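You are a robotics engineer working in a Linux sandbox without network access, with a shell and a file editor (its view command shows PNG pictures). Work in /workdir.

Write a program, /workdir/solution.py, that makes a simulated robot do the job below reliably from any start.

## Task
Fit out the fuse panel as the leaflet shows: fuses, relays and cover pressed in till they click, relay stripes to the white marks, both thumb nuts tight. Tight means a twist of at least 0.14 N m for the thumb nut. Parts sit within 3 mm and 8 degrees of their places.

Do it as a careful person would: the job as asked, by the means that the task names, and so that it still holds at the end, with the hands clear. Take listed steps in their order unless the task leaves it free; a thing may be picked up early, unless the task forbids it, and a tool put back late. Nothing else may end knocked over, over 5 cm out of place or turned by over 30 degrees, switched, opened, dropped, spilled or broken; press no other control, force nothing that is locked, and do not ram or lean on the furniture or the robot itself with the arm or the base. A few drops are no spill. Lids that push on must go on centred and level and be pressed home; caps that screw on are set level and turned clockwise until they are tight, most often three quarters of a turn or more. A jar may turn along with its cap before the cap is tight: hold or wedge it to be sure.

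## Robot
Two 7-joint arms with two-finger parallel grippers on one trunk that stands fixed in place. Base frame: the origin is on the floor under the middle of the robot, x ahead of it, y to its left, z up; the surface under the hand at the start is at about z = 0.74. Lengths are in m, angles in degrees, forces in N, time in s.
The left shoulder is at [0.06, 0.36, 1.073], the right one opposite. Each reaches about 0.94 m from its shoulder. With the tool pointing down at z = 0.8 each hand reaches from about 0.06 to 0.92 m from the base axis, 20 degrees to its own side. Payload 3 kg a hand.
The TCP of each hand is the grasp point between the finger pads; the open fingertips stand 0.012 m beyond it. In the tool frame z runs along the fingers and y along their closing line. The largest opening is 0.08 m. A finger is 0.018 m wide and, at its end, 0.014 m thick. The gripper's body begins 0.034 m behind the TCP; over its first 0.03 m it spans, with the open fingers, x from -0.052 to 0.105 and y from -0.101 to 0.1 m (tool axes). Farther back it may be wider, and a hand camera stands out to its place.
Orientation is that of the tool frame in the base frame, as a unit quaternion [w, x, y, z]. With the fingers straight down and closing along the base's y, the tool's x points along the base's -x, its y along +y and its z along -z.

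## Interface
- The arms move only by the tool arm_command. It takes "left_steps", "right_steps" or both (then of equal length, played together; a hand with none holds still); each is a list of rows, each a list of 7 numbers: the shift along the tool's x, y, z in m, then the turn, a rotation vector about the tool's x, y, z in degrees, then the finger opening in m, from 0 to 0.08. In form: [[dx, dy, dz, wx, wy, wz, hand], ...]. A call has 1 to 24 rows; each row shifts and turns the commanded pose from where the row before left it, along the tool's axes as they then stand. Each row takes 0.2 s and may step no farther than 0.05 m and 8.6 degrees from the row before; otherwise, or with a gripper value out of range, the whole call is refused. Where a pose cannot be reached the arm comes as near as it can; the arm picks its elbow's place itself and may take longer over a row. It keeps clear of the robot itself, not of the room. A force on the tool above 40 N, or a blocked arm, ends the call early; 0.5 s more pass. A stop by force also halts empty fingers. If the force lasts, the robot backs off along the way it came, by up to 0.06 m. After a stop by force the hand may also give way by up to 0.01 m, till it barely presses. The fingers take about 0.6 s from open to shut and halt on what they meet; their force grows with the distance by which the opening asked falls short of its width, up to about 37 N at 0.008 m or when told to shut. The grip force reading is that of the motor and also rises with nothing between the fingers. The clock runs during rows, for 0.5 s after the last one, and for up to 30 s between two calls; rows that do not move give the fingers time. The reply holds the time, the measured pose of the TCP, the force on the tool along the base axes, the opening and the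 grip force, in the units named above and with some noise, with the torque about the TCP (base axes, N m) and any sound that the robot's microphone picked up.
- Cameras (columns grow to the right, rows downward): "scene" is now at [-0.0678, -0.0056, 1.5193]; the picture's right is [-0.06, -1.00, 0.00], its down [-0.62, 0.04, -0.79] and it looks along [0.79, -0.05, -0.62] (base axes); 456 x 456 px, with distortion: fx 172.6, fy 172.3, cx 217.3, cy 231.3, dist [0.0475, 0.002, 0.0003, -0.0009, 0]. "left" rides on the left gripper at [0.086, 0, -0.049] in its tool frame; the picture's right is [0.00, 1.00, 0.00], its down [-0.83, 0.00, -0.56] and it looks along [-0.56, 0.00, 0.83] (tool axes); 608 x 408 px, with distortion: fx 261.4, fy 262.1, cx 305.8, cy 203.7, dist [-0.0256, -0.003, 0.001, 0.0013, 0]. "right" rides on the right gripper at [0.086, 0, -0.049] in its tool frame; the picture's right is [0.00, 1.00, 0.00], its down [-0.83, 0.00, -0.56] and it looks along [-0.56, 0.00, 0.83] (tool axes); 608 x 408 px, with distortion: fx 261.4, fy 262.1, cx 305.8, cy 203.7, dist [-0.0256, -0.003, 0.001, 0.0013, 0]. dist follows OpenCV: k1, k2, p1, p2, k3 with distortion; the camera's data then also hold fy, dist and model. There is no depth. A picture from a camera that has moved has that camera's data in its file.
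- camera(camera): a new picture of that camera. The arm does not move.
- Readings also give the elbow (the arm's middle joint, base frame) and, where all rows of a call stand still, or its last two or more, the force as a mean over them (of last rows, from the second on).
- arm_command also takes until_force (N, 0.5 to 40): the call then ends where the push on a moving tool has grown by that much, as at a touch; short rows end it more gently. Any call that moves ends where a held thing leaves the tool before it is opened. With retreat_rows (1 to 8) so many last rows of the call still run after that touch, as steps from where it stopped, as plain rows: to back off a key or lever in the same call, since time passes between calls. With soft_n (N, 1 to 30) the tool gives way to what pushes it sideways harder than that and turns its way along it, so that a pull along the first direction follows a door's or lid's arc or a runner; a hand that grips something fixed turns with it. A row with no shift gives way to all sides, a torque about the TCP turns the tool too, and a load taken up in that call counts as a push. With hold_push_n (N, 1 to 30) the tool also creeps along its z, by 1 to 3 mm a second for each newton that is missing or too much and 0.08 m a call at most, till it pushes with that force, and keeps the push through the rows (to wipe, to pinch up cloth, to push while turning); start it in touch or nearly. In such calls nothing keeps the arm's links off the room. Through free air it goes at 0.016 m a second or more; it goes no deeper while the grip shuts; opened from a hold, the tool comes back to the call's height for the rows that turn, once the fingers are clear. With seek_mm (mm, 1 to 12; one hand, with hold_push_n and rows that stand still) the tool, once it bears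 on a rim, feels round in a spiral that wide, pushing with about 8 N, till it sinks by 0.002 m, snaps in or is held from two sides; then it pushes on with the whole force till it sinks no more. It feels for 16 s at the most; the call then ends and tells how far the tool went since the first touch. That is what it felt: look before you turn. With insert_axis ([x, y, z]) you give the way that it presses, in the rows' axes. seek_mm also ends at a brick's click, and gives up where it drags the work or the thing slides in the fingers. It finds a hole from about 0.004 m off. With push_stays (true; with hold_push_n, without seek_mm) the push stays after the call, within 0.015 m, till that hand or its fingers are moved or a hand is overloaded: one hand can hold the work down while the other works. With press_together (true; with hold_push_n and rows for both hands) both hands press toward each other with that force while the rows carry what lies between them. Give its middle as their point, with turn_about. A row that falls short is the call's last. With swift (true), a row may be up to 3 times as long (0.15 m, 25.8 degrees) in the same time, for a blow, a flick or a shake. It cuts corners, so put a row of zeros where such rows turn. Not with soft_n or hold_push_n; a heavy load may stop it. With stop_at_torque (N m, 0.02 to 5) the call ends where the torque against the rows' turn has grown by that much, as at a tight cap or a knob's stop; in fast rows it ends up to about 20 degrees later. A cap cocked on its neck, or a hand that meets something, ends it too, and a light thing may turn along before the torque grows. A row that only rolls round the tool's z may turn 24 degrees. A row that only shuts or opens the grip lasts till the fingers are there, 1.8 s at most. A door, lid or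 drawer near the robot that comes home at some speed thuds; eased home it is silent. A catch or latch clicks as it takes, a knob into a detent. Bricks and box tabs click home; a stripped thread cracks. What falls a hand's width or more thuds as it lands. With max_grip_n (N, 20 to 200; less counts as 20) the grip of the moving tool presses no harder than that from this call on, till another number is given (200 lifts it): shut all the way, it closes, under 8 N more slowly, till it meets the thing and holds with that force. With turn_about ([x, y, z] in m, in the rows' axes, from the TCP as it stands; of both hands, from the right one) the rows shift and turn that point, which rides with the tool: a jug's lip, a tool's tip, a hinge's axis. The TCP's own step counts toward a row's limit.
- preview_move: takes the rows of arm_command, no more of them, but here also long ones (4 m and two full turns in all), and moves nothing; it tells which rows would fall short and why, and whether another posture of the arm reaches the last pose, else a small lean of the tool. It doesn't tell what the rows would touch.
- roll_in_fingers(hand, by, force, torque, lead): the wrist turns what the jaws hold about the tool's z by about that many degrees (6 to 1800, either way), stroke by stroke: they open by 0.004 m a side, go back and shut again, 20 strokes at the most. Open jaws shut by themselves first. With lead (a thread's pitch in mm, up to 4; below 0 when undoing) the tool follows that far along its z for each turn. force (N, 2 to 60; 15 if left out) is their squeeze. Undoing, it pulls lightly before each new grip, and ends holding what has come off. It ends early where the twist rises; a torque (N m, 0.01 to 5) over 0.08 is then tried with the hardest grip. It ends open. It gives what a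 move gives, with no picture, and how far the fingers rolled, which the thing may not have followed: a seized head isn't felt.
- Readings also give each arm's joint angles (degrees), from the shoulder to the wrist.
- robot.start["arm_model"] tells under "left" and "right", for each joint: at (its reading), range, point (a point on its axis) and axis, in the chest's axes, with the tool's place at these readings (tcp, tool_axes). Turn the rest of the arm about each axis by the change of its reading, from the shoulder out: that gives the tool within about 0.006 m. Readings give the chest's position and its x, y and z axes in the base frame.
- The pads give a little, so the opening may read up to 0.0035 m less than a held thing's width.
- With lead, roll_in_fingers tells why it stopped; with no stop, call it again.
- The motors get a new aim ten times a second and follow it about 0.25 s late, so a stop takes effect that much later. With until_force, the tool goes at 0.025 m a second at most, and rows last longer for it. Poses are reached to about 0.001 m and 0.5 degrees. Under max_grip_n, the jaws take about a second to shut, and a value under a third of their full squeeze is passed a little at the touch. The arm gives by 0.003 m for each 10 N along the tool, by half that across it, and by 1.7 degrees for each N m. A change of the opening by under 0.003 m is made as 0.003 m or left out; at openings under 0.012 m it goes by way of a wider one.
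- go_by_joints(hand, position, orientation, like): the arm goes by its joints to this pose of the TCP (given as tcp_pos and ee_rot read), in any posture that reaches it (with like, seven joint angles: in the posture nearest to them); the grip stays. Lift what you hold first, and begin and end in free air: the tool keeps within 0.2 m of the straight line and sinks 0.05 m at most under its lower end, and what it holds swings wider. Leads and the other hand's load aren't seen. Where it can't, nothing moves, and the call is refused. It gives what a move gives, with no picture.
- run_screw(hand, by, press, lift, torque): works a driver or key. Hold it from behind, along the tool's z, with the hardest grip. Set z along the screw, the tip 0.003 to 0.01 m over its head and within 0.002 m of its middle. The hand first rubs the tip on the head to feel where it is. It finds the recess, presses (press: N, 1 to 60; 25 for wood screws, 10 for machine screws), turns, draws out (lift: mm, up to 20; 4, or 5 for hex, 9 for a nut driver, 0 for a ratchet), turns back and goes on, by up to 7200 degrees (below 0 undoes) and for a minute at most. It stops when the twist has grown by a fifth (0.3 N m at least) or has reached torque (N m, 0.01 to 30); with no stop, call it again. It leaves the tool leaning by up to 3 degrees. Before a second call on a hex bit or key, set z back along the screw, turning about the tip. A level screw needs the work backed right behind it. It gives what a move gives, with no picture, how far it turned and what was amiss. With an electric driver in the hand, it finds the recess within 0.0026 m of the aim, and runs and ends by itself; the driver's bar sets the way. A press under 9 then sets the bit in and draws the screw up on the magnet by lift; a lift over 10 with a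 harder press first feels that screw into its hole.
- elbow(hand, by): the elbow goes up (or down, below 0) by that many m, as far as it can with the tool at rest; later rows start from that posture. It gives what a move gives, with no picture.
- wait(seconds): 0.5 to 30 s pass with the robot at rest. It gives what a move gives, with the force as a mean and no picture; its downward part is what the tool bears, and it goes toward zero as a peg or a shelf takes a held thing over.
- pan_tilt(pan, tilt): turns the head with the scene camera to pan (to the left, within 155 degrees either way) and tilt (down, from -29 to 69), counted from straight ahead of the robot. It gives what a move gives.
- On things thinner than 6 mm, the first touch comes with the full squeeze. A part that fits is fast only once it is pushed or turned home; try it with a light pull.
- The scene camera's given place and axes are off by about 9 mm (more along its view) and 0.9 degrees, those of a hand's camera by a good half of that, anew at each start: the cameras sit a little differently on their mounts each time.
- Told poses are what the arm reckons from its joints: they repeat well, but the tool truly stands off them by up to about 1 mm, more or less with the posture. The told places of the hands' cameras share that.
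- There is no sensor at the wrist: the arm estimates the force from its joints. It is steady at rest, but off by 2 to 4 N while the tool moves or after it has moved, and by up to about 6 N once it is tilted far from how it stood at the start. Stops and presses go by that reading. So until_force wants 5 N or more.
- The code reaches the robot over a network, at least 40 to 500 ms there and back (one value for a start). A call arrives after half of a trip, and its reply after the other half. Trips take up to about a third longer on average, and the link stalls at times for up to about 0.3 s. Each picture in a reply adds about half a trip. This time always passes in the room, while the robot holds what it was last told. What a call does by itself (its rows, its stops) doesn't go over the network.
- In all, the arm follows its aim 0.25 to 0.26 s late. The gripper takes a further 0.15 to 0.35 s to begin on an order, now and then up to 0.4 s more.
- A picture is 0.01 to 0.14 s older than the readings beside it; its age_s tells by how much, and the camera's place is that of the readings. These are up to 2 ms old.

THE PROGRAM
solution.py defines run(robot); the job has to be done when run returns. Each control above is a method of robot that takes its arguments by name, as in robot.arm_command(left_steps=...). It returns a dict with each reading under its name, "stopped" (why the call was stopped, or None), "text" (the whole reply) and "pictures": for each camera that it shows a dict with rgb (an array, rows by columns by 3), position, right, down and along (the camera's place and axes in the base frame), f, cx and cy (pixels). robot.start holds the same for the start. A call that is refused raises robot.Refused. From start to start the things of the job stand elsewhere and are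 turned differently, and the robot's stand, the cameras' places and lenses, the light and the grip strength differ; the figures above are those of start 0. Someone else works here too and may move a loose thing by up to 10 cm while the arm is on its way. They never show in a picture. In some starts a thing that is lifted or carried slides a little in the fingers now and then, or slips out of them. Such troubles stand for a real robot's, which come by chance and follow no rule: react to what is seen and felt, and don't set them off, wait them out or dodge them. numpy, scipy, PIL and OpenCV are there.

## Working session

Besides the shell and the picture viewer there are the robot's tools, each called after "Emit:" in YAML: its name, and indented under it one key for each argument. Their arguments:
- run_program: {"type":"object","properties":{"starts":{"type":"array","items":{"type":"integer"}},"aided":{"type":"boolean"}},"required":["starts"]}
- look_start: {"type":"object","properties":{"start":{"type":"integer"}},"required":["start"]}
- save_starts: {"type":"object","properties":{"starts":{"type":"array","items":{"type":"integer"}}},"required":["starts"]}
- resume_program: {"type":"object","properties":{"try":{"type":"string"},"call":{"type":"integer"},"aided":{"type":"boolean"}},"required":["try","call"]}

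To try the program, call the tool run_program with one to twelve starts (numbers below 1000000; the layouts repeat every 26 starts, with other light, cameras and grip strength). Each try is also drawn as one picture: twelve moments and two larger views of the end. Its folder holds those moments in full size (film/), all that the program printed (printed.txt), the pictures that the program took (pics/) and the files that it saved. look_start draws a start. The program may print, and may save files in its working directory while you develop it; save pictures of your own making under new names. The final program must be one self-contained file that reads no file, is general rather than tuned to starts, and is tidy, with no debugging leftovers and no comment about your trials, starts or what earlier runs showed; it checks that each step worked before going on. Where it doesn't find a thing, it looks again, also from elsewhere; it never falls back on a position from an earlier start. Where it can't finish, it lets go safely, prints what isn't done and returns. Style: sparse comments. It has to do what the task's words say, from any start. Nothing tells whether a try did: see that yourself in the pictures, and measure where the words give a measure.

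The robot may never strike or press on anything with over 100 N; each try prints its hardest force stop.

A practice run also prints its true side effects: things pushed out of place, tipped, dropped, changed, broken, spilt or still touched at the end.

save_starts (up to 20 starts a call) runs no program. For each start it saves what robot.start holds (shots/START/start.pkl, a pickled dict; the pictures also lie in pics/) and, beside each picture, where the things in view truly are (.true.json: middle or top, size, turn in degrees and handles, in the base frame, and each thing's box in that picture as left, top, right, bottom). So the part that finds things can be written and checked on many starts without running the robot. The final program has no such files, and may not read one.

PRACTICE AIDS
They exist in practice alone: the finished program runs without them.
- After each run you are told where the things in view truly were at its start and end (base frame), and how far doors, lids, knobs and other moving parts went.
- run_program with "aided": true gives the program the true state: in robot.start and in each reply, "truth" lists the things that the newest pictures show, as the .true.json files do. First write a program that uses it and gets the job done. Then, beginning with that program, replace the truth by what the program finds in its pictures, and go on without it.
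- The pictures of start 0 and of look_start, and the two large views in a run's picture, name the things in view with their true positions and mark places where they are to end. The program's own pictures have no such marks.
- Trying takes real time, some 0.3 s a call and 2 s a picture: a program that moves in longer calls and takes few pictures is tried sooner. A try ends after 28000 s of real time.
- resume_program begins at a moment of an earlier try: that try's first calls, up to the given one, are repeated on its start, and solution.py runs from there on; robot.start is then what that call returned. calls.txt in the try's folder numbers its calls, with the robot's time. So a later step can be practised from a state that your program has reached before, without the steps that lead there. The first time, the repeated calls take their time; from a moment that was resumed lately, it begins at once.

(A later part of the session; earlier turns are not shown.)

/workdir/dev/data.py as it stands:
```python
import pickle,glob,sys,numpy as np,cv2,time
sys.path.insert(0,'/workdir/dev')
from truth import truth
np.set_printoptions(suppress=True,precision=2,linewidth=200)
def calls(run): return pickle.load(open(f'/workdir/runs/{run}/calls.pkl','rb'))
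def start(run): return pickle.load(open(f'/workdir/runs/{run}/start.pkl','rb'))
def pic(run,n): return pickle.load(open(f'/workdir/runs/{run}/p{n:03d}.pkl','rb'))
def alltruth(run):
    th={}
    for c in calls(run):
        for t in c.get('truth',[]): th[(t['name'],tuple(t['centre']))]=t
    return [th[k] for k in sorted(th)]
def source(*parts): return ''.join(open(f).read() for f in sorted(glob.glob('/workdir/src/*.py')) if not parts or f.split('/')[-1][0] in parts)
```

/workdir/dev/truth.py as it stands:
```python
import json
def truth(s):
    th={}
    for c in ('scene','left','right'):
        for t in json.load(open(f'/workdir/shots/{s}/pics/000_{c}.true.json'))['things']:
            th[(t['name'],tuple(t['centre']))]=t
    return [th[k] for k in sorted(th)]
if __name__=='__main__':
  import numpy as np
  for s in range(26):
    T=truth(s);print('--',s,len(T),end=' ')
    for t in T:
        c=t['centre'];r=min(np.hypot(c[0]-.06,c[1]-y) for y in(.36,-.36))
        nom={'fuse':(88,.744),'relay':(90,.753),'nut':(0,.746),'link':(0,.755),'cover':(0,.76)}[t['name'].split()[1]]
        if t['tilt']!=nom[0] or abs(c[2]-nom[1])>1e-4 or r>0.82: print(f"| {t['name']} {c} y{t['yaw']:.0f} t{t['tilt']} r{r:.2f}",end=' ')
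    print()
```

```bash
cd /workdir/dev && cat > t13.py <<'E'
from data import *
import os,collections
hist=collections.Counter()
for run in [r.split('/')[-1] for r in sorted(glob.glob('/workdir/runs/0[12]*_start*')) if os.path.exists(r+'/calls.pkl') and int(r.split('/')[-1][:3])>=21]:
    try: cs=calls(run)
    except Exception as e: continue
    seated=[]
    for i,c in enumerate(cs):
        heard=c['text'].partition('heard')[2].split('\n')[0]
        ts=[t for t in c.get('truth',[]) if t['name'].split()[-1] in('fuse','relay','cover')]
        if 'snap' in heard:
            h='left' if 'left_steps' in c['args'] or c['args'].get('hand')=='left' else 'right'; p=np.array(c[h+'_tcp_pos'])
            near=sorted([t for t in ts if np.hypot(*(np.array(t['centre'][:2])-p[:2]))<.012 and t['centre'][2]<.783],key=lambda t:np.hypot(*(np.array(t['centre'][:2])-p[:2])))
            if near: seated.append([near[0]['name'],np.array(near[0]['centre']),i,[]])
        for s in seated:
            m=[t for t in ts if t['name']==s[0] and np.linalg.norm(np.array(t['centre'])-s[1])<.008]
            if m:
                k=(m[0]['tilt'],m[0]['yaw'],m[0]['foot_top_z'][1])
                if not s[3] or s[3][-1][1]!=k: s[3].append((i-s[2],k))
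    for s in seated:
        hist[s[0].split()[-1],s[3][-1][1][0]]+=1
        if max(k[1][0] for k in s[3])>=3: print(run,s[0],s[2]+1,s[3][:9])
print(sorted(hist.items()))
E
./py t13.py | cut -c1-330
```

```text
021_start14 orange fuse 444 [(0, (3, 90.0, 0.796)), (1, (0, 90.0, 0.796))]
021_start14 blue fuse 553 [(0, (3, 90.0, 0.796)), (1, (0, 90.0, 0.796))]
021_start14 green fuse 644 [(0, (3, -90.0, 0.796)), (1, (1, -90.0, 0.796))]
021_start14 red fuse 726 [(0, (4, 90.0, 0.796)), (1, (0, 90.0, 0.796))]
021_start14 yellow fuse 770 [(0, (5, 90.0, 0.796)), (1, (0, 90.0, 0.796))]
021_start17 yellow fuse 383 [(0, (3, 90.0, 0.796)), (1, (0, 90.0, 0.796))]
021_start17 yellow fuse 479 [(0, (5, 90.0, 0.796)), (1, (0, 90.0, 0.796))]
021_start17 blue fuse 570 [(0, (5, 90.0, 0.796)), (1, (0, 90.0, 0.796))]
021_start17 yellow fuse 774 [(0, (4, 90.0, 0.796)), (1, (0, 90.0, 0.796))]
021_start18 black relay 213 [(0, (3, -90.0, 0.798))]
021_start18 yellow fuse 363 [(0, (3, 90.0, 0.796)), (1, (0, 90.0, 0.796))]
021_start18 blue fuse 490 [(0, (4, 90.0, 0.797)), (1, (1, 90.0, 0.796))]
021_start18 green fuse 556 [(0, (3, -90.0, 0.796)), (1, (0, -90.0, 0.796))]
021_start18 red fuse 597 [(0, (4, 90.0, 0.796)), (1, (1, 90.0, 0.796))]
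022_start1 yellow fuse 429 [(0, (3, 90.0, 0.797)), (1, (2, 90.0, 0.797))]
022_start1 blue fuse 470 [(0, (3, 90.0, 0.796)), (1, (0, 90.0, 0.796))]
022_start1 green fuse 511 [(0, (3, 90.0, 0.797)), (1, (1, 90.0, 0.796))]
022_start12 green fuse 615 [(0, (4, 90.0, 0.796)), (1, (0, 90.0, 0.796))]
022_start13 black relay 387 [(0, (4, -90.0, 0.798))]
022_start13 green fuse 503 [(0, (3, 90.0, 0.796)), (1, (0, 90.0, 0.796))]
022_start13 yellow fuse 544 [(0, (5, 90.0, 0.797)), (1, (1, 90.0, 0.796))]
022_start13 orange fuse 609 [(0, (3, -90.0, 0.796)), (1, (1, -90.0, 0.796))]
022_start13 blue fuse 740 [(0, (4, 90.0, 0.796)), (1, (1, 90.0, 0.796))]
022_start13 green fuse 824 [(0, (3, -90.0, 0.796)), (1, (0, -90.0, 0.796))]
022_start13 red fuse 890 [(0, (4, 90.0, 0.796)), (1, (0, 90.0, 0.796))]
022_start15 green fuse 412 [(0, (4, 90.0, 0.796)), (1, (0, 90.0, 0.796))]
022_start15 yellow fuse 453 [(0, (5, 90.0, 0.796)), (1, (0, 90.0, 0.796))]
022_start15 yellow fuse 560 [(0, (4, 90.0, 0.796)), (1, (0, 90.0, 0.796))]
022_start15 yellow fuse 751 [(0, (3, -90.0, 0.796)), (1, (0, -90.0, 0.796))]
022_start19 yellow fuse 477 [(0, (3, -90.0, 0.796)), (1, (0, -90.0, 0.796))]
022_start19 blue fuse 518 [(0, (4, 90.0, 0.796)), (1, (1, 90.0, 0.796))]
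022_start19 red fuse 604 [(0, (3, 90.0, 0.796)), (1, (0, 90.0, 0.796))]
022_start2 black relay 144 [(0, (3, -90.0, 0.797))]
022_start2 green fuse 337 [(0, (5, 90.0, 0.797)), (1, (1, 90.0, 0.796))]
022_start2 yellow fuse 401 [(0, (3, 90.0, 0.796)), (1, (0, 90.0, 0.796))]
022_start2 yellow fuse 507 [(0, (3, 90.0, 0.796)), (1, (1, 90.0, 0.796))]
022_start2 blue fuse 571 [(0, (3, 90.0, 0.797)), (1, (2, 90.0, 0.797))]
022_start2 yellow fuse 701 [(0, (4, -90.0, 0.796)), (1, (0, -90.0, 0.796))]
022_start23 green fuse 345 [(0, (4, 90.0, 0.796)), (1, (0, 90.0, 0.796))]
022_start23 orange fuse 466 [(0, (5, 90.0, 0.797)), (1, (2, 90.0, 0.797))]
022_start23 yellow fuse 535 [(0, (3, -90.0, 0.796)), (1, (0, -90.0, 0.796))]
022_start23 blue fuse 578 [(0, (5, 90.0, 0.796)), (1, (0, 90.0, 0.796))]
022_start23 green fuse 644 [(0, (4, 90.0, 0.796)), (1, (0, 90.0, 0.796))]
022_start23 red fuse 714 [(0, (5, 90.0, 0.796)), (1, (0, 90.0, 0.796))]
022_start23 yellow fuse 759 [(0, (5, 90.0, 0.796)), (1, (0, 90.0, 0.796))]
023_start4 orange fuse 681 [(0, (5, -90.0, 0.796)), (1, (0, -90.0, 0.796))]
023_start4 yellow fuse 865 [(0, (4, 90.0, 0.796)), (1, (0, 90.0, 0.796)), (1068, (1, 90.0, 0.796))]
023_start5 green fuse 315 [(0, (0, 90.0, 0.796)), (66, (88, 88.0, 0.783)), (85, (73, 90.0, 0.788)), (87, (90, -94.0, 0.782))]
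023_start6 yellow fuse 377 [(0, (3, 90.0, 0.796)), (1, (0, 90.0, 0.796))]
024_start6 orange fuse 559 [(0, (4, 90.0, 0.796)), (1, (0, 90.0, 0.796))]
024_start6 yellow fuse 675 [(0, (4, 90.0, 0.796)), (1, (0, 90.0, 0.796))]
024_start6 blue fuse 810 [(0, (4, 90.0, 0.796)), (1, (0, 90.0, 0.796)), (48, (1, 90.0, 0.796)), (49, (0, 90.0, 0.796))]
024_start6 red fuse 998 [(0, (5, 90.0, 0.796)), (1, (0, 90.0, 0.796))]
024_start8 green fuse 348 [(0, (6, 90.0, 0.797)), (1, (1, 90.0, 0.797))]
025_start11 red fuse 683 [(0, (3, 90.0, 0.796)), (1, (0, 90.0, 0.796))]
025_start13 blue relay 168 [(0, (3, -90.0, 0.797))]
025_start13 green fuse 324 [(0, (5, 90.0, 0.796)), (1, (0, 90.0, 0.796))]
025_start13 yellow fuse 365 [(0, (4, 90.0, 0.796)), (1, (1, 90.0, 0.796))]
025_start13 blue fuse 543 [(0, (3, 90.0, 0.796)), (1, (1, 90.0, 0.796))]
025_start13 green fuse 659 [(0, (3, 90.0, 0.796)), (1, (1, 90.0, 0.796))]
025_start13 red fuse 725 [(0, (3, 90.0, 0.796)), (1, (0, 90.0, 0.796))]
025_start16 yellow fuse 338 [(0, (4, 90.0, 0.796)), (1, (0, 90.0, 0.796))]
025_start16 yellow fuse 427 [(0, (3, 90.0, 0.796)), (1, (0, 90.0, 0.796))]
025_start22 orange fuse 395 [(0, (5, -90.0, 0.797)), (1, (0, -90.0, 0.796))]
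025_start4 black relay 193 [(0, (3, -90.0, 0.797))]
025_start4 green fuse 352 [(0, (4, -90.0, 0.796)), (1, (0, -90.0, 0.796))]
025_start4 yellow fuse 392 [(0, (3, 90.0, 0.796)), (1, (0, 90.0, 0.796))]
025_start4 yellow fuse 498 [(0, (3, 90.0, 0.797)), (1, (2, 90.0, 0.797))]
025_start4 blue fuse 561 [(0, (5, 90.0, 0.797)), (1, (1, 90.0, 0.797))]
025_start4 green fuse 603 [(0, (3, 90.0, 0.796)), (1, (0, 90.0, 0.796))]
025_start4 yellow fuse 687 [(0, (4, -90.0, 0.797)), (1, (2, -90.0, 0.797))]
025_start5 yellow fuse 396 [(0, (4, 90.0, 0.796)), (1, (0, 90.0, 0.796))]
025_start9 yellow fuse 451 [(0, (3, 90.0, 0.796)), (1, (0, 90.0, 0.796))]
025_start9 green fuse 584 [(0, (3, 90.0, 0.796)), (1, (0, 90.0, 0.796))]
025_start9 red fuse 651 [(0, (4, 90.0, 0.797)), (1, (1, 90.0, 0.796))]
028_start105 green fuse 302 [(0, (4, 90.0, 0.796)), (1, (0, 90.0, 0.796))]
028_start105 yellow fuse 369 [(0, (5, -90.0, 0.796)), (1, (0, -90.0, 0.796))]
028_start105 yellow fuse 437 [(0, (3, 90.0, 0.796)), (1, (0, 90.0, 0.796))]
028_start106 orange fuse 523 [(0, (3, 90.0, 0.796)), (1, (0, 90.0, 0.796))]
028_start106 green fuse 696 [(0, (4, 90.0, 0.796)), (1, (0, 90.0, 0.796))]
028_start106 red fuse 738 [(0, (3, 90.0, 0.796)), (1, (0, 90.0, 0.796))]
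028_start106 yellow fuse 780 [(0, (4, 90.0, 0.796)), (1, (0, 90.0, 0.796))]
028_start114 yellow fuse 552 [(0, (3, -90.0, 0.796)), (1, (0, -90.0, 0.796))]
028_start114 blue fuse 668 [(0, (5, -90.0, 0.796)), (1, (0, -90.0, 0.796))]
028_start114 green fuse 727 [(0, (5, -90.0, 0.796)), (1, (0, -90.0, 0.796))]
028_start125 yellow fuse 310 [(0, (3, 90.0, 0.796)), (1, (0, 90.0, 0.796))]
028_start125 green fuse 500 [(0, (1, 90.0, 0.796)), (1, (0, 90.0, 0.796)), (143, (3, 90.0, 0.796)), (146, (0, 90.0, 0.796))]
028_start125 yellow fuse 805 [(0, (3, 90.0, 0.796)), (1, (0, 90.0, 0.796))]
[(('cover', 0), 6), (('fuse', 0), 227), (('fuse', 1), 35), (('fuse', 2), 11), (('fuse', 90), 1), (('relay', 0), 81), (('relay', 1), 39), (('relay', 2), 13), (('relay', 3), 4), (('relay', 4), 1)]
```

```bash
cd /workdir && ls && wc -l src/*.py && cat src/g_job.py
```

```text
dev
final_026.py
final_033.py
pics
runs
shots
solution.py
src
src_022
src_025
src_026
src_033
start0
tmp
   104 src/a_head.py
   158 src/b_arm.py
   235 src/c_shapes.py
   361 src/d_view.py
   293 src/e_find.py
   354 src/f_plan.py
   527 src/g_job.py
  2032 total


# ---------------------------------------------------------------- the job

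TABLE = 0.74
CRUISE = 0.88
FINGERTIP = 12.3 * MM
GIVE = 0.7 * MM  # of the arm, for each newton
NUT_WIDTH = 19.5 * MM
NUT_CORNERS = 0.85 * MM  # the jaws open by over this much on their way from its flats to its corners
THREAD = 2200  # degrees that run a nut down its stud, with some to spare
MEETING = np.array([0.48, 0, 0.87])
# Camera shots for the left arm, mirrored for the right: x, y, distance, yaw, pitch.
WIDE_SHOTS = [[(0.54, 0.14, 0.36, 0, -20), (0.62, 0.42, 0.36, 0, -20), (0.76, 0.27, 0.33, -90, -25)],
              [(0.42, 0.12, 0.32, -40, -15), (0.50, 0.45, 0.34, 30, -15), (0.80, 0.42, 0.32, -20, -10)],
              [(0.40, 0.30, 0.34, -90, -25), (0.66, 0.55, 0.34, 60, -15), (0.78, 0.10, 0.32, -70, -20)]]
PANEL_SHOTS = [(0.26, -100, 8), (0.28, -150, -30), (0.26, 10, 8)]
NUDGES = np.array([(0, 0, 0), (1, 0, 0), (-1, 0, 0), (0, 0.6, 0), (0, -0.6, 0), (2, 0, 0), (-2, 0, 0),
                   (0.5, 0.6, 0), (-0.5, -0.6, 0), (0.5, -0.6, 0), (-0.5, 0.6, 0)])


class Job:
    def __init__(self, robot):
        state, self.sounds = dict(robot.start), set()
        self.arms = [Arm(robot, side, state, self.sounds) for side in ('left', 'right')]
        self.bench = Bench(None, TABLE)
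        self.planner = Planner(self.bench, self.arms)
        self.todo, self.surveys = list(SEATS), 0
        self.failed_grips, self.failed_sidings, self.drags = [], [], []

    def other(self, arm):
        return self.arms[arm is self.arms[0]]

    # -------- moving

    def travel(self, arm, goal):
        """Through free air, by way of greater heights and the parking place if need be."""
        def lifted(pose, level):
            return shift(max(level - spot(pose)[2], 0) * Z) @ pose

        distance, angle = apart(arm.pose, goal)
        if distance < 0.03 and angle < 12:
            return self.go(arm, goal)
        for start, end, detour in ((0, 0, 0), (CRUISE, 0, 0), (0, CRUISE, 0), (CRUISE, CRUISE, 0),
                                   (CRUISE, CRUISE + 0.06, 0), (CRUISE, CRUISE, 1), (CRUISE + 0.06, CRUISE + 0.06, 1)):
            first, stops = lifted(arm.pose, start), [self.parking(arm)] * detour + [lifted(goal, end)]
            postures, strain = arm.chain.solve(np.array(stops))
            setting_out = arm.chain.descend(first[None], arm.joints[None], 8)[0]
            if np.isfinite(strain).all() and self.planner.clear_swing(arm, np.vstack([setting_out, postures])):
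                self.go(arm, first)
                if all(arm.swing(stop, posture) for stop, posture in zip(stops, postures)):
                    return self.go(arm, goal)
                self.check_load(arm)
                arm.chain.refused += [goal] * (detour and start > CRUISE)
        raise Setback('no free way for the arm')

    def go(self, arm, goal):
        """Straight through free air; slowly and by feel if that is downward."""
        wary = {'until_force': 15} if spot(goal)[2] < arm.height - 5 * MM else {}
        stopped = apart(arm.pose, goal)[0] > 2 * MM and arm.move(goal, **wary)
        self.check_load(arm)
        if stopped:
            raise Setback('the hand met something on its way')

    def check_load(self, arm):
        if arm.load and not arm.holds():
            guess = arm.pose @ arm.load.pose
            guess[2, 3] = self.bench.floor(spot(guess)) + 0.028
            self.bench.loose.append(Part(arm.load.kind, guess))
            arm.load = None
            raise Setback('it slipped out of the fingers')

    @staticmethod
    def parking(arm):
        return shift([0.42, 0.42 * arm.sign, 1.02]) @ downward()

    def park(self, arm):
        if apart(arm.pose, self.parking(arm))[0] > 0.01:
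            self.travel(arm, self.parking(arm))

    def bring(self, arm, goal):
        self.park(self.other(arm))
        self.travel(arm, goal)

    # -------- looking

    def shoot(self, shots):
        """Pictures from those of the shots (point, distance, yaw, pitch) that the arms can get to."""
        views = []
        for arm in self.arms:
            for point, distance, yaw, pitch in shots(arm.sign):
                with contextlib.suppress(Setback):
                    self.bring(arm, aimed(arm, np.array(point), distance, yaw * arm.sign, pitch))
                    views.append(arm.look())
        return views

    def survey(self):
        """Look the table over, from other places each time, and take stock."""
        bench, shots = self.bench, WIDE_SHOTS[self.surveys % len(WIDE_SHOTS)]
        self.surveys += 1
        if bench.panel is not None and shots is not WIDE_SHOTS[0]:
            shots = shots + WIDE_SHOTS[0]
        for arm in self.arms:
            arm.grip(0.08)
        views = self.shoot(lambda side: [((x, y * side, TABLE), *rest) for x, y, *rest in shots])
        panel = bench.panel
        if panel is None:
            for arm in self.arms:
                arm.camera.balance(views)
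            panel, clarity = Overhead(views, TABLE, cell=0.005).locate(PANEL_MARKS, 0, span(40, 2.5))
            if clarity < 0.2:
                raise Setback('the panel was not found')
        views += self.shoot(lambda side: [(carry(panel, [0.05, -0.03, 0.02]), *shot) for shot in PANEL_SHOTS])
        if bench.panel is None:
            bench.panel = calibrate(views, panel)
            bench.table = bench.panel[2, 3]
        bench.find_stands(views)
        bench.take_stock(views, [seat.kind for seat in self.todo])

    def inspect(self, part):
        """A close look from two sides; the part as it is found there or nearby, else None."""
        bench, kind = self.bench, part.kind
        for _ in range(3):
            distance = 0.25 if kind is FUSE_COVER or part.merit == 0 else 0.175
            arm, poses = self.planner.lookouts(spot(part.pose), distance)
            views = []
            for pose in poses:
                self.bring(arm, pose)
                if arm.width < 0.07:
                    arm.grip(0.08)
                views.append(arm.look())
            bench.forget(part)
            seen = bench.identify(views, kind, part.pose)
            if part.merit >= LIKELY and apart(seen.pose, part.pose)[0] < 4 * MM:
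                seen.merit += 0.2  # it bears out what was known
            if seen.merit < LIKELY or bench.known(seen):
                overhead = Overhead(views, bench.table, bench.leaflet, centre=spot(part.pose), half=(0.2, 0.2))
                things = bench.search(views, overhead, kind, 1, bench.fixtures())
                seen = max((thing for thing in things if not bench.known(thing)), key=lambda thing: thing.merit,
                           default=seen)
                if seen.merit < LIKELY or bench.known(seen):
                    return None
            if part.merit and apart(seen.pose, part.pose)[0] < 0.025:
                bench.loose.append(seen)
                return seen
            part = seen

    def find(self, kind):
        """A part of the kind, first any that is on the panel or has got away; looks round if one is missing."""
        bench, needed = self.bench, sum(seat.kind is kind for seat in self.todo)
        for surveys in range(4):
            for part in sorted(bench.of_kind(kind), key=lambda p: (not bench.raised(p), p.merit > 0, -p.merit)):
                with contextlib.suppress(Setback):
                    if (surveys or len(bench.of_kind(kind)) >= needed) and (seen := self.inspect(part)):
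                        return seen
            if surveys < 3:
                self.survey()
        raise Missing

    def measure(self, arm, trust=0.25):
        """See how the load sits in the fingers."""
        view = arm.look()
        self.check_load(arm)
        seen = find_held(view, arm.load, trust)
        if seen.merit > 0.1:
            arm.load = seen
        return view

    # -------- handling

    def take(self, part, seat=None):
        """The arm that holds the part squarely; None if the part or a neighbour had to be moved first."""
        grasp = self.planner.grasp(part, seat, self.failed_grips)
        score = grasp.score if grasp else HOPELESS
        if score < 0 and (blocker := self.planner.blocker(part)):
            return self.put_aside(blocker)
        in_vain = [way for start, way in self.drags if length(start - spot(part.pose)) < 6 * MM]
        if score < 0.5 - 3 * len(in_vain) and (plan := self.planner.slide(part, score, in_vain)):
            return self.drag(part, *plan)
        if grasp is None:
            raise Setback('there is no room to grip it')
        arm = self.pick(part, grasp)
        return self.lay_down(arm) if grasp.askew else arm

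    def drag(self, part, way, arm, tool):
        """Slide the part along under the fingertips."""
        self.drags.append((spot(part.pose), way))
        self.bring(arm, shift(HOVER * Z) @ tool)
        arm.grip(0)
        self.go(arm, shift(0.014 * Z) @ tool)
        arm.rise(-0.02, step=0.003, until_force=6)
        arm.rise(-0.003)
        arm.move(shift(way) @ arm.pose, step=0.004, until_force=18)
        part.pose = shift((spot(arm.pose) - spot(tool)) * [1, 1, 0]) @ part.pose
        arm.rise(HOVER)

    def reach_down(self, arm, tool, part):
        """Fingers down around the part, a little to one side or another if they land on something."""
        asides = tool @ shift(np.array([X, -X, Y, -Y]) * 2.2 * MM)
        for goal in [tool, *asides[np.argsort(-self.planner.room(asides, arm.opening, part))[:3]]]:
            if goal is not tool:
                arm.move(goal @ shift((spot(inverse(goal) @ arm.pose)[2] - 0.005) * Z))
            if not arm.move(goal, step=0.004, until_force=8):
                arm.move(goal)
            if abs(spot(inverse(goal) @ arm.pose)[2]) < 3.5 * MM:
                return True
        return False

    def pick(self, part, grasp):
        bench, arm, tool = self.bench, grasp.arm, grasp.tool
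        self.failed_grips.append(tool)
        self.bring(arm, tool @ shift(-HOVER * Z))
        arm.grip(grasp.opening)
        seen = follow(arm.look(), part, bench.fixtures(), bench.handicap(part))
        if seen is None:
            raise Setback('it has moved')
        tool = shift(spot(seen.pose) - spot(part.pose)) @ tool
        self.go(arm, tool @ shift(-0.025 * Z))
        if not self.reach_down(arm, tool, part):
            self.go(arm, tool @ shift(-HOVER * Z))
            raise Setback('the fingers met something on their way down')
        held = shift((spot(inverse(arm.pose) @ tool)) * [1, 0, 1]) @ grasp.load.pose
        arm.grip(0, max_grip_n=20 if end_on(held) else 200)
        if not 0.6 * grasp.load.width < arm.width < grasp.load.width + 5 * MM:
            arm.grip(grasp.opening)
            self.go(arm, tool @ shift(-HOVER * Z))
            part.merit = 0
            raise Setback('the jaws missed it')
        bench.forget(part)
        arm.load = Part(part.kind, held, width=arm.width + MM)
        if arm.rise(0.014, step=0.004, until_force=25) and arm.holds():
            self.release(arm, grasp.opening - arm.width)
            raise Setback('it is stuck')
        self.go(arm, shift(0.02 * Z) @ arm.pose @ shift(-0.02 * Z))
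        self.failed_grips.pop()
        return arm

    def release(self, arm, clearance, height=0.05):
        """Let go and draw back; the part counts as loose till it is known to be fitted."""
        load, arm.load = arm.load, None
        part = Part(load.kind, arm.pose @ load.pose, SURE)
        self.bench.loose.append(part)
        arm.grip(load.width + clearance)
        arm.rise(height, step=0.015)
        return part

    def lay_down(self, arm):
        tool = self.planner.siding(arm, self.failed_sidings)
        self.failed_sidings.append(tool)
        self.bring(arm, shift(0.05 * Z) @ tool)
        self.go(arm, shift(0.012 * Z) @ tool)
        arm.move(tool, step=0.003, until_force=7)
        self.failed_sidings.pop()
        self.check_load(arm)
        self.release(arm, 0.02)

    def hand_over(self, giver):
        """The two hands meet in a V with the load at its foot; the other one takes the head."""
        taker, relative = self.other(giver), handover(giver.load)
        spread = degrees_from(relative[2, 2])
        stance = turn(X, -giver.sign * (spread / 2 - 4)) @ downward(-90 * giver.sign)
        self.bring(giver, shift(MEETING + (spread - 98) * 0.8 * MM * Z) @ stance)
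        self.measure(giver)
        relative = handover(giver.load)
        if relative is None:
            return giver
        goal, load = giver.pose @ relative, giver.load
        taker.grip(load.width + 0.018)
        self.travel(taker, goal @ shift(-0.07 * Z))
        try:
            self.go(taker, goal @ shift(-0.018 * Z))
            taker.move(goal, step=0.004, until_force=8)
            self.check_load(giver)
            if apart(taker.pose, goal)[0] > 3 * MM:
                raise Setback('the hands did not meet')
            held = inverse(taker.pose) @ giver.pose @ load.pose
            taker.grip(0, max_grip_n=200)
            if abs(taker.width + MM - load.width) > 4 * MM:
                raise Setback('the other hand missed it')
        except Setback:
            taker.grip(load.width + 0.018)
            taker.move(goal @ shift(-0.08 * Z))
            raise
        held[1, 3] = 0
        giver.load, taker.load = None, Part(load.kind, held, width=taker.width + MM)
        giver.grip(load.width + 0.016)
        giver.move(giver.pose @ shift(-0.08 * Z))
        self.park(giver)
        self.measure(taker)
        return taker

    # -------- fitting

    def way_left(self, arm, seat):
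        return (arm.pose @ arm.load.pose - self.bench.panel @ seat.pose)[2, 3]

    def offers(self, arm, seat):
        """Lower the load onto its seat, feeling about; yields at each touch in its mouth."""
        bench = self.bench
        for nudge in NUDGES * seat.play:
            seating = self.planner.seating(arm, arm.load, seat)
            if seating is None:
                raise Setback('it sits badly in the fingers')
            self.bring(arm, shift((seat.entry + 0.016) * Z) @ seating @ inverse(arm.load.pose))
            view = self.measure(arm)
            if apart(seating, arm.pose @ arm.load.pose)[1] > 10:
                continue
            offset = panel_offset(view, bench.panel, bench.fixtures() + arm.load.boxes.at(view.tool))
            home = shift(offset) @ seating @ inverse(arm.load.pose) @ shift(nudge)
            if not arm.settle(shift((seat.entry + 0.004) * Z) @ home):
                arm.rise(-seat.entry - 0.006, step=0.003, until_force=7)
            self.check_load(arm)
            if self.way_left(arm, seat) < seat.mouth:
                yield
            if arm.rise(0.02, step=0.004, until_force=25) and arm.holds():
                self.release(arm, 0.009)
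                raise Setback('it is stuck')
        raise Setback('it did not go onto its seat')

    def prod(self, arm, seat, force=0):
        """Feel for the part with shut fingertips and press it; how far it stands off the height of its place."""
        top = self.bench.panel @ seat.pose @ shift(-seat.kind.half[2] * Z)
        tool = shift(spot(top) + FINGERTIP * Z) @ downward(heading(-arm.pose[:3, 0]))
        arm.grip(0)
        self.go(arm, shift(0.016 * Z) @ tool)
        arm.rise(-0.027, step=0.003, until_force=8)
        if force and arm.height > spot(tool)[2] - 2 * MM:
            arm.move(shift(-(0.006 + GIVE * force) * Z) @ tool, step=0.002, until_force=force)
        height = arm.height - spot(tool)[2]
        arm.rise(0.05)
        return height

    def press_home(self, arm, seat):
        """A relay has to click, for on its side it is just as tall; other parts may pass by their height."""
        height = self.prod(arm, seat, 0 if seat.kind is MAIN_LINK else 34)
        if 'click' not in self.sounds and (seat.kind.family == 'relay' or abs(height) > 2 * MM):
            raise Setback('it did not go home')

    def press_in(self, arm, seat):
        def pressed(force):
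            """Whether it clicks, or at least goes on in."""
            if 'click' not in self.sounds:
                arm.rise(-0.011 - GIVE * force, step=0.002, until_force=force)
            if 'click' not in self.sounds:
                self.measure(arm, trust=0.12)
            return 'click' in self.sounds or self.way_left(arm, seat) < 0.65 * seat.mouth

        self.sounds.discard('click')
        for _ in self.offers(arm, seat):
            if pressed(24) and pressed(34):
                break
        part = self.release(arm, 0.009)
        if 'click' not in self.sounds:
            self.press_home(arm, seat)
        return part

    def lay_link(self, arm, seat):
        next(self.offers(arm, seat))
        part = self.release(arm, 0.012, 0.035)
        self.press_home(arm, seat)
        return part

    def screw_on(self, arm, seat):
        """Turn the nut onto its stud till it stands a light pull, then run it down."""
        for _ in self.offers(arm, seat):
            centre = spot(arm.load.pose)
            axis = carry(arm.pose, centre)
            arm.roll(min(arm.free_roll(arm.joints)[1], 270), 12, hold_push_n=5, turn_about=[*centre[:2], 0])
            self.check_load(arm)
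            start = arm.height
            arm.rise(0.009, step=0.002, until_force=7)
            if arm.height - start < 5 * MM:
                part = self.release(arm, 0.008, 0)
                self.screw_down(arm, seat, axis)
                return part

    def screw_down(self, arm, seat, axis):
        """Long strokes with a light grip, which slips on a seated nut; then the full grip, till that slips too."""
        def take_hold(squeeze, degrees):
            """A fresh hold with room to turn; how far the wrist can go."""
            arm.roll(-min(arm.free_roll(arm.joints)[0], degrees + 5), 22)
            arm.move(shift(centre) @ downward(heading(-arm.pose[:3, 0])))
            arm.grip(0, max_grip_n=squeeze)
            if abs(arm.width - NUT_WIDTH) > 4 * MM:
                arm.grip(NUT_WIDTH + 0.009)
                arm.rise(0.04)
                raise Setback('the nut is not on its stud')
            return min(arm.free_roll(arm.joints)[1], degrees)

        def stroke():
            room, start = take_hold(24, 280), arm.pose
            arm.roll(room, 14)
            arm.grip(NUT_WIDTH + 0.009)
            return (heading((inverse(start) @ arm.pose)[:3, 0]) + 10) % 360 - 10

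        def tighten():
            """Whether the nut stands so firm that its corners prise the jaws apart."""
            room, narrowest, prised = take_hold(200, 120), arm.width, False
            while room > 0 and not prised:
                arm.roll(4, 4)
                room, narrowest = room - 4, min(narrowest, arm.width)
                prised = arm.width > narrowest + NUT_CORNERS
            arm.grip(NUT_WIDTH + 0.009)
            return prised

        centre = np.r_[axis[:2], spot(self.bench.panel @ seat.pose)[2] + 7 * MM]
        turned = 0
        for _ in range(20):
            turned += stroke()
            if turned > THREAD and all(tighten() for _ in range(2)):
                arm.rise(0.04)
                if abs(self.prod(arm, seat)) < 2 * MM:
                    return
                arm.grip(NUT_WIDTH + 0.009)
        raise Setback('it did not screw down tight')

    def stand_over(self, seat):
        arm, tool = self.planner.stance(seat)
        self.bring(arm, shift(HOVER * Z) @ tool)
        return arm

    def finish(self, seat):
        """Press or screw home a part that is thought to stand on its seat already; whether that worked."""
        bench = self.bench
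        for part in bench.of_kind(seat.kind):
            if seat.bears(inverse(bench.panel) @ part.pose):
                with contextlib.suppress(Setback):
                    arm = self.stand_over(seat)
                    if seat.kind is THUMB_NUT:
                        self.prod(arm, seat)
                        arm.grip(NUT_WIDTH + 0.009)
                        self.screw_down(arm, seat, spot(bench.panel @ seat.pose))
                    else:
                        self.press_home(arm, seat)
                    bench.forget(part)
                    return True
        return False

    def fit(self, seat):
        if self.finish(seat):
            return True
        planner, part = self.planner, self.find(seat.kind)
        if self.finish(seat):
            return True
        arm = self.take(part, seat)
        if arm is None:
            return False
        if planner.seating(arm, arm.load, seat) is None and planner.can_finish(arm, arm.load, seat):
            arm = self.hand_over(arm)
        if planner.seating(arm, arm.load, seat) is None:
            self.lay_down(arm)
            return False
        fitting = {MAIN_LINK: self.lay_link, THUMB_NUT: self.screw_on}.get(seat.kind, self.press_in)
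        self.bench.forget(fitting(arm, seat))
        return True

    def recheck(self):
        """Feel which of the fitted parts has come out again."""
        for seat in SEATS:
            if seat not in self.todo and seat.kind.family in ('fuse', 'relay'):
                with contextlib.suppress(Setback):
                    if self.prod(self.stand_over(seat), seat, 34) < -2 * MM:
                        self.todo.append(seat)
        self.sounds.clear()
        self.take_note()

    def take_note(self):
        self.todo.sort(key=SEATS.index)
        self.bench.fitted = [Part(seat.kind, self.bench.panel @ seat.pose) for seat in SEATS if seat not in self.todo]

    def fit_next(self):
        if 'pop' in self.sounds:
            self.recheck()
        if not self.fit(self.todo[0]):
            return False
        self.todo, self.failed_grips, self.failed_sidings = self.todo[1:], [], []
        self.sounds.discard('click')
        self.take_note()
        return True

    def put_aside(self, part):
        if (part := self.inspect(part)) and (arm := self.take(part)):
            self.lay_down(arm)

    def make_room(self):
        """Move a part that could not be reached later; whether there is none left."""
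        part = next(filter(self.planner.crowded, self.bench.loose), None)
        if part:
            self.put_aside(part)
        return part is None

    def stand_down(self):
        """Put down what is held and take the hands away."""
        for arm in sorted(self.arms, key=lambda arm: arm.load is not None):
            for _ in range(3):
                with contextlib.suppress(Setback):
                    self.check_load(arm)
                    if arm.load:
                        self.lay_down(arm)
                with contextlib.suppress(Setback):
                    self.park(arm)

    def persist(self, step, attempts):
        """Try the step till it reports success."""
        for _ in range(attempts):
            try:
                if step() is not False:
                    return True
            except Setback:
                self.stand_down()
        return False

    def carry_out(self):
        if not self.persist(self.survey, 3):
            return
        self.persist(self.make_room, 14)
        while self.todo:
            if not self.persist(self.fit_next, 20):
                return


def run(robot):
    job = Job(robot)
    with contextlib.suppress(Missing):
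        job.carry_out()
    job.stand_down()
    print('Not done: ' + ', '.join(seat.name for seat in job.todo) if job.todo else 'The panel is fitted out.')
```

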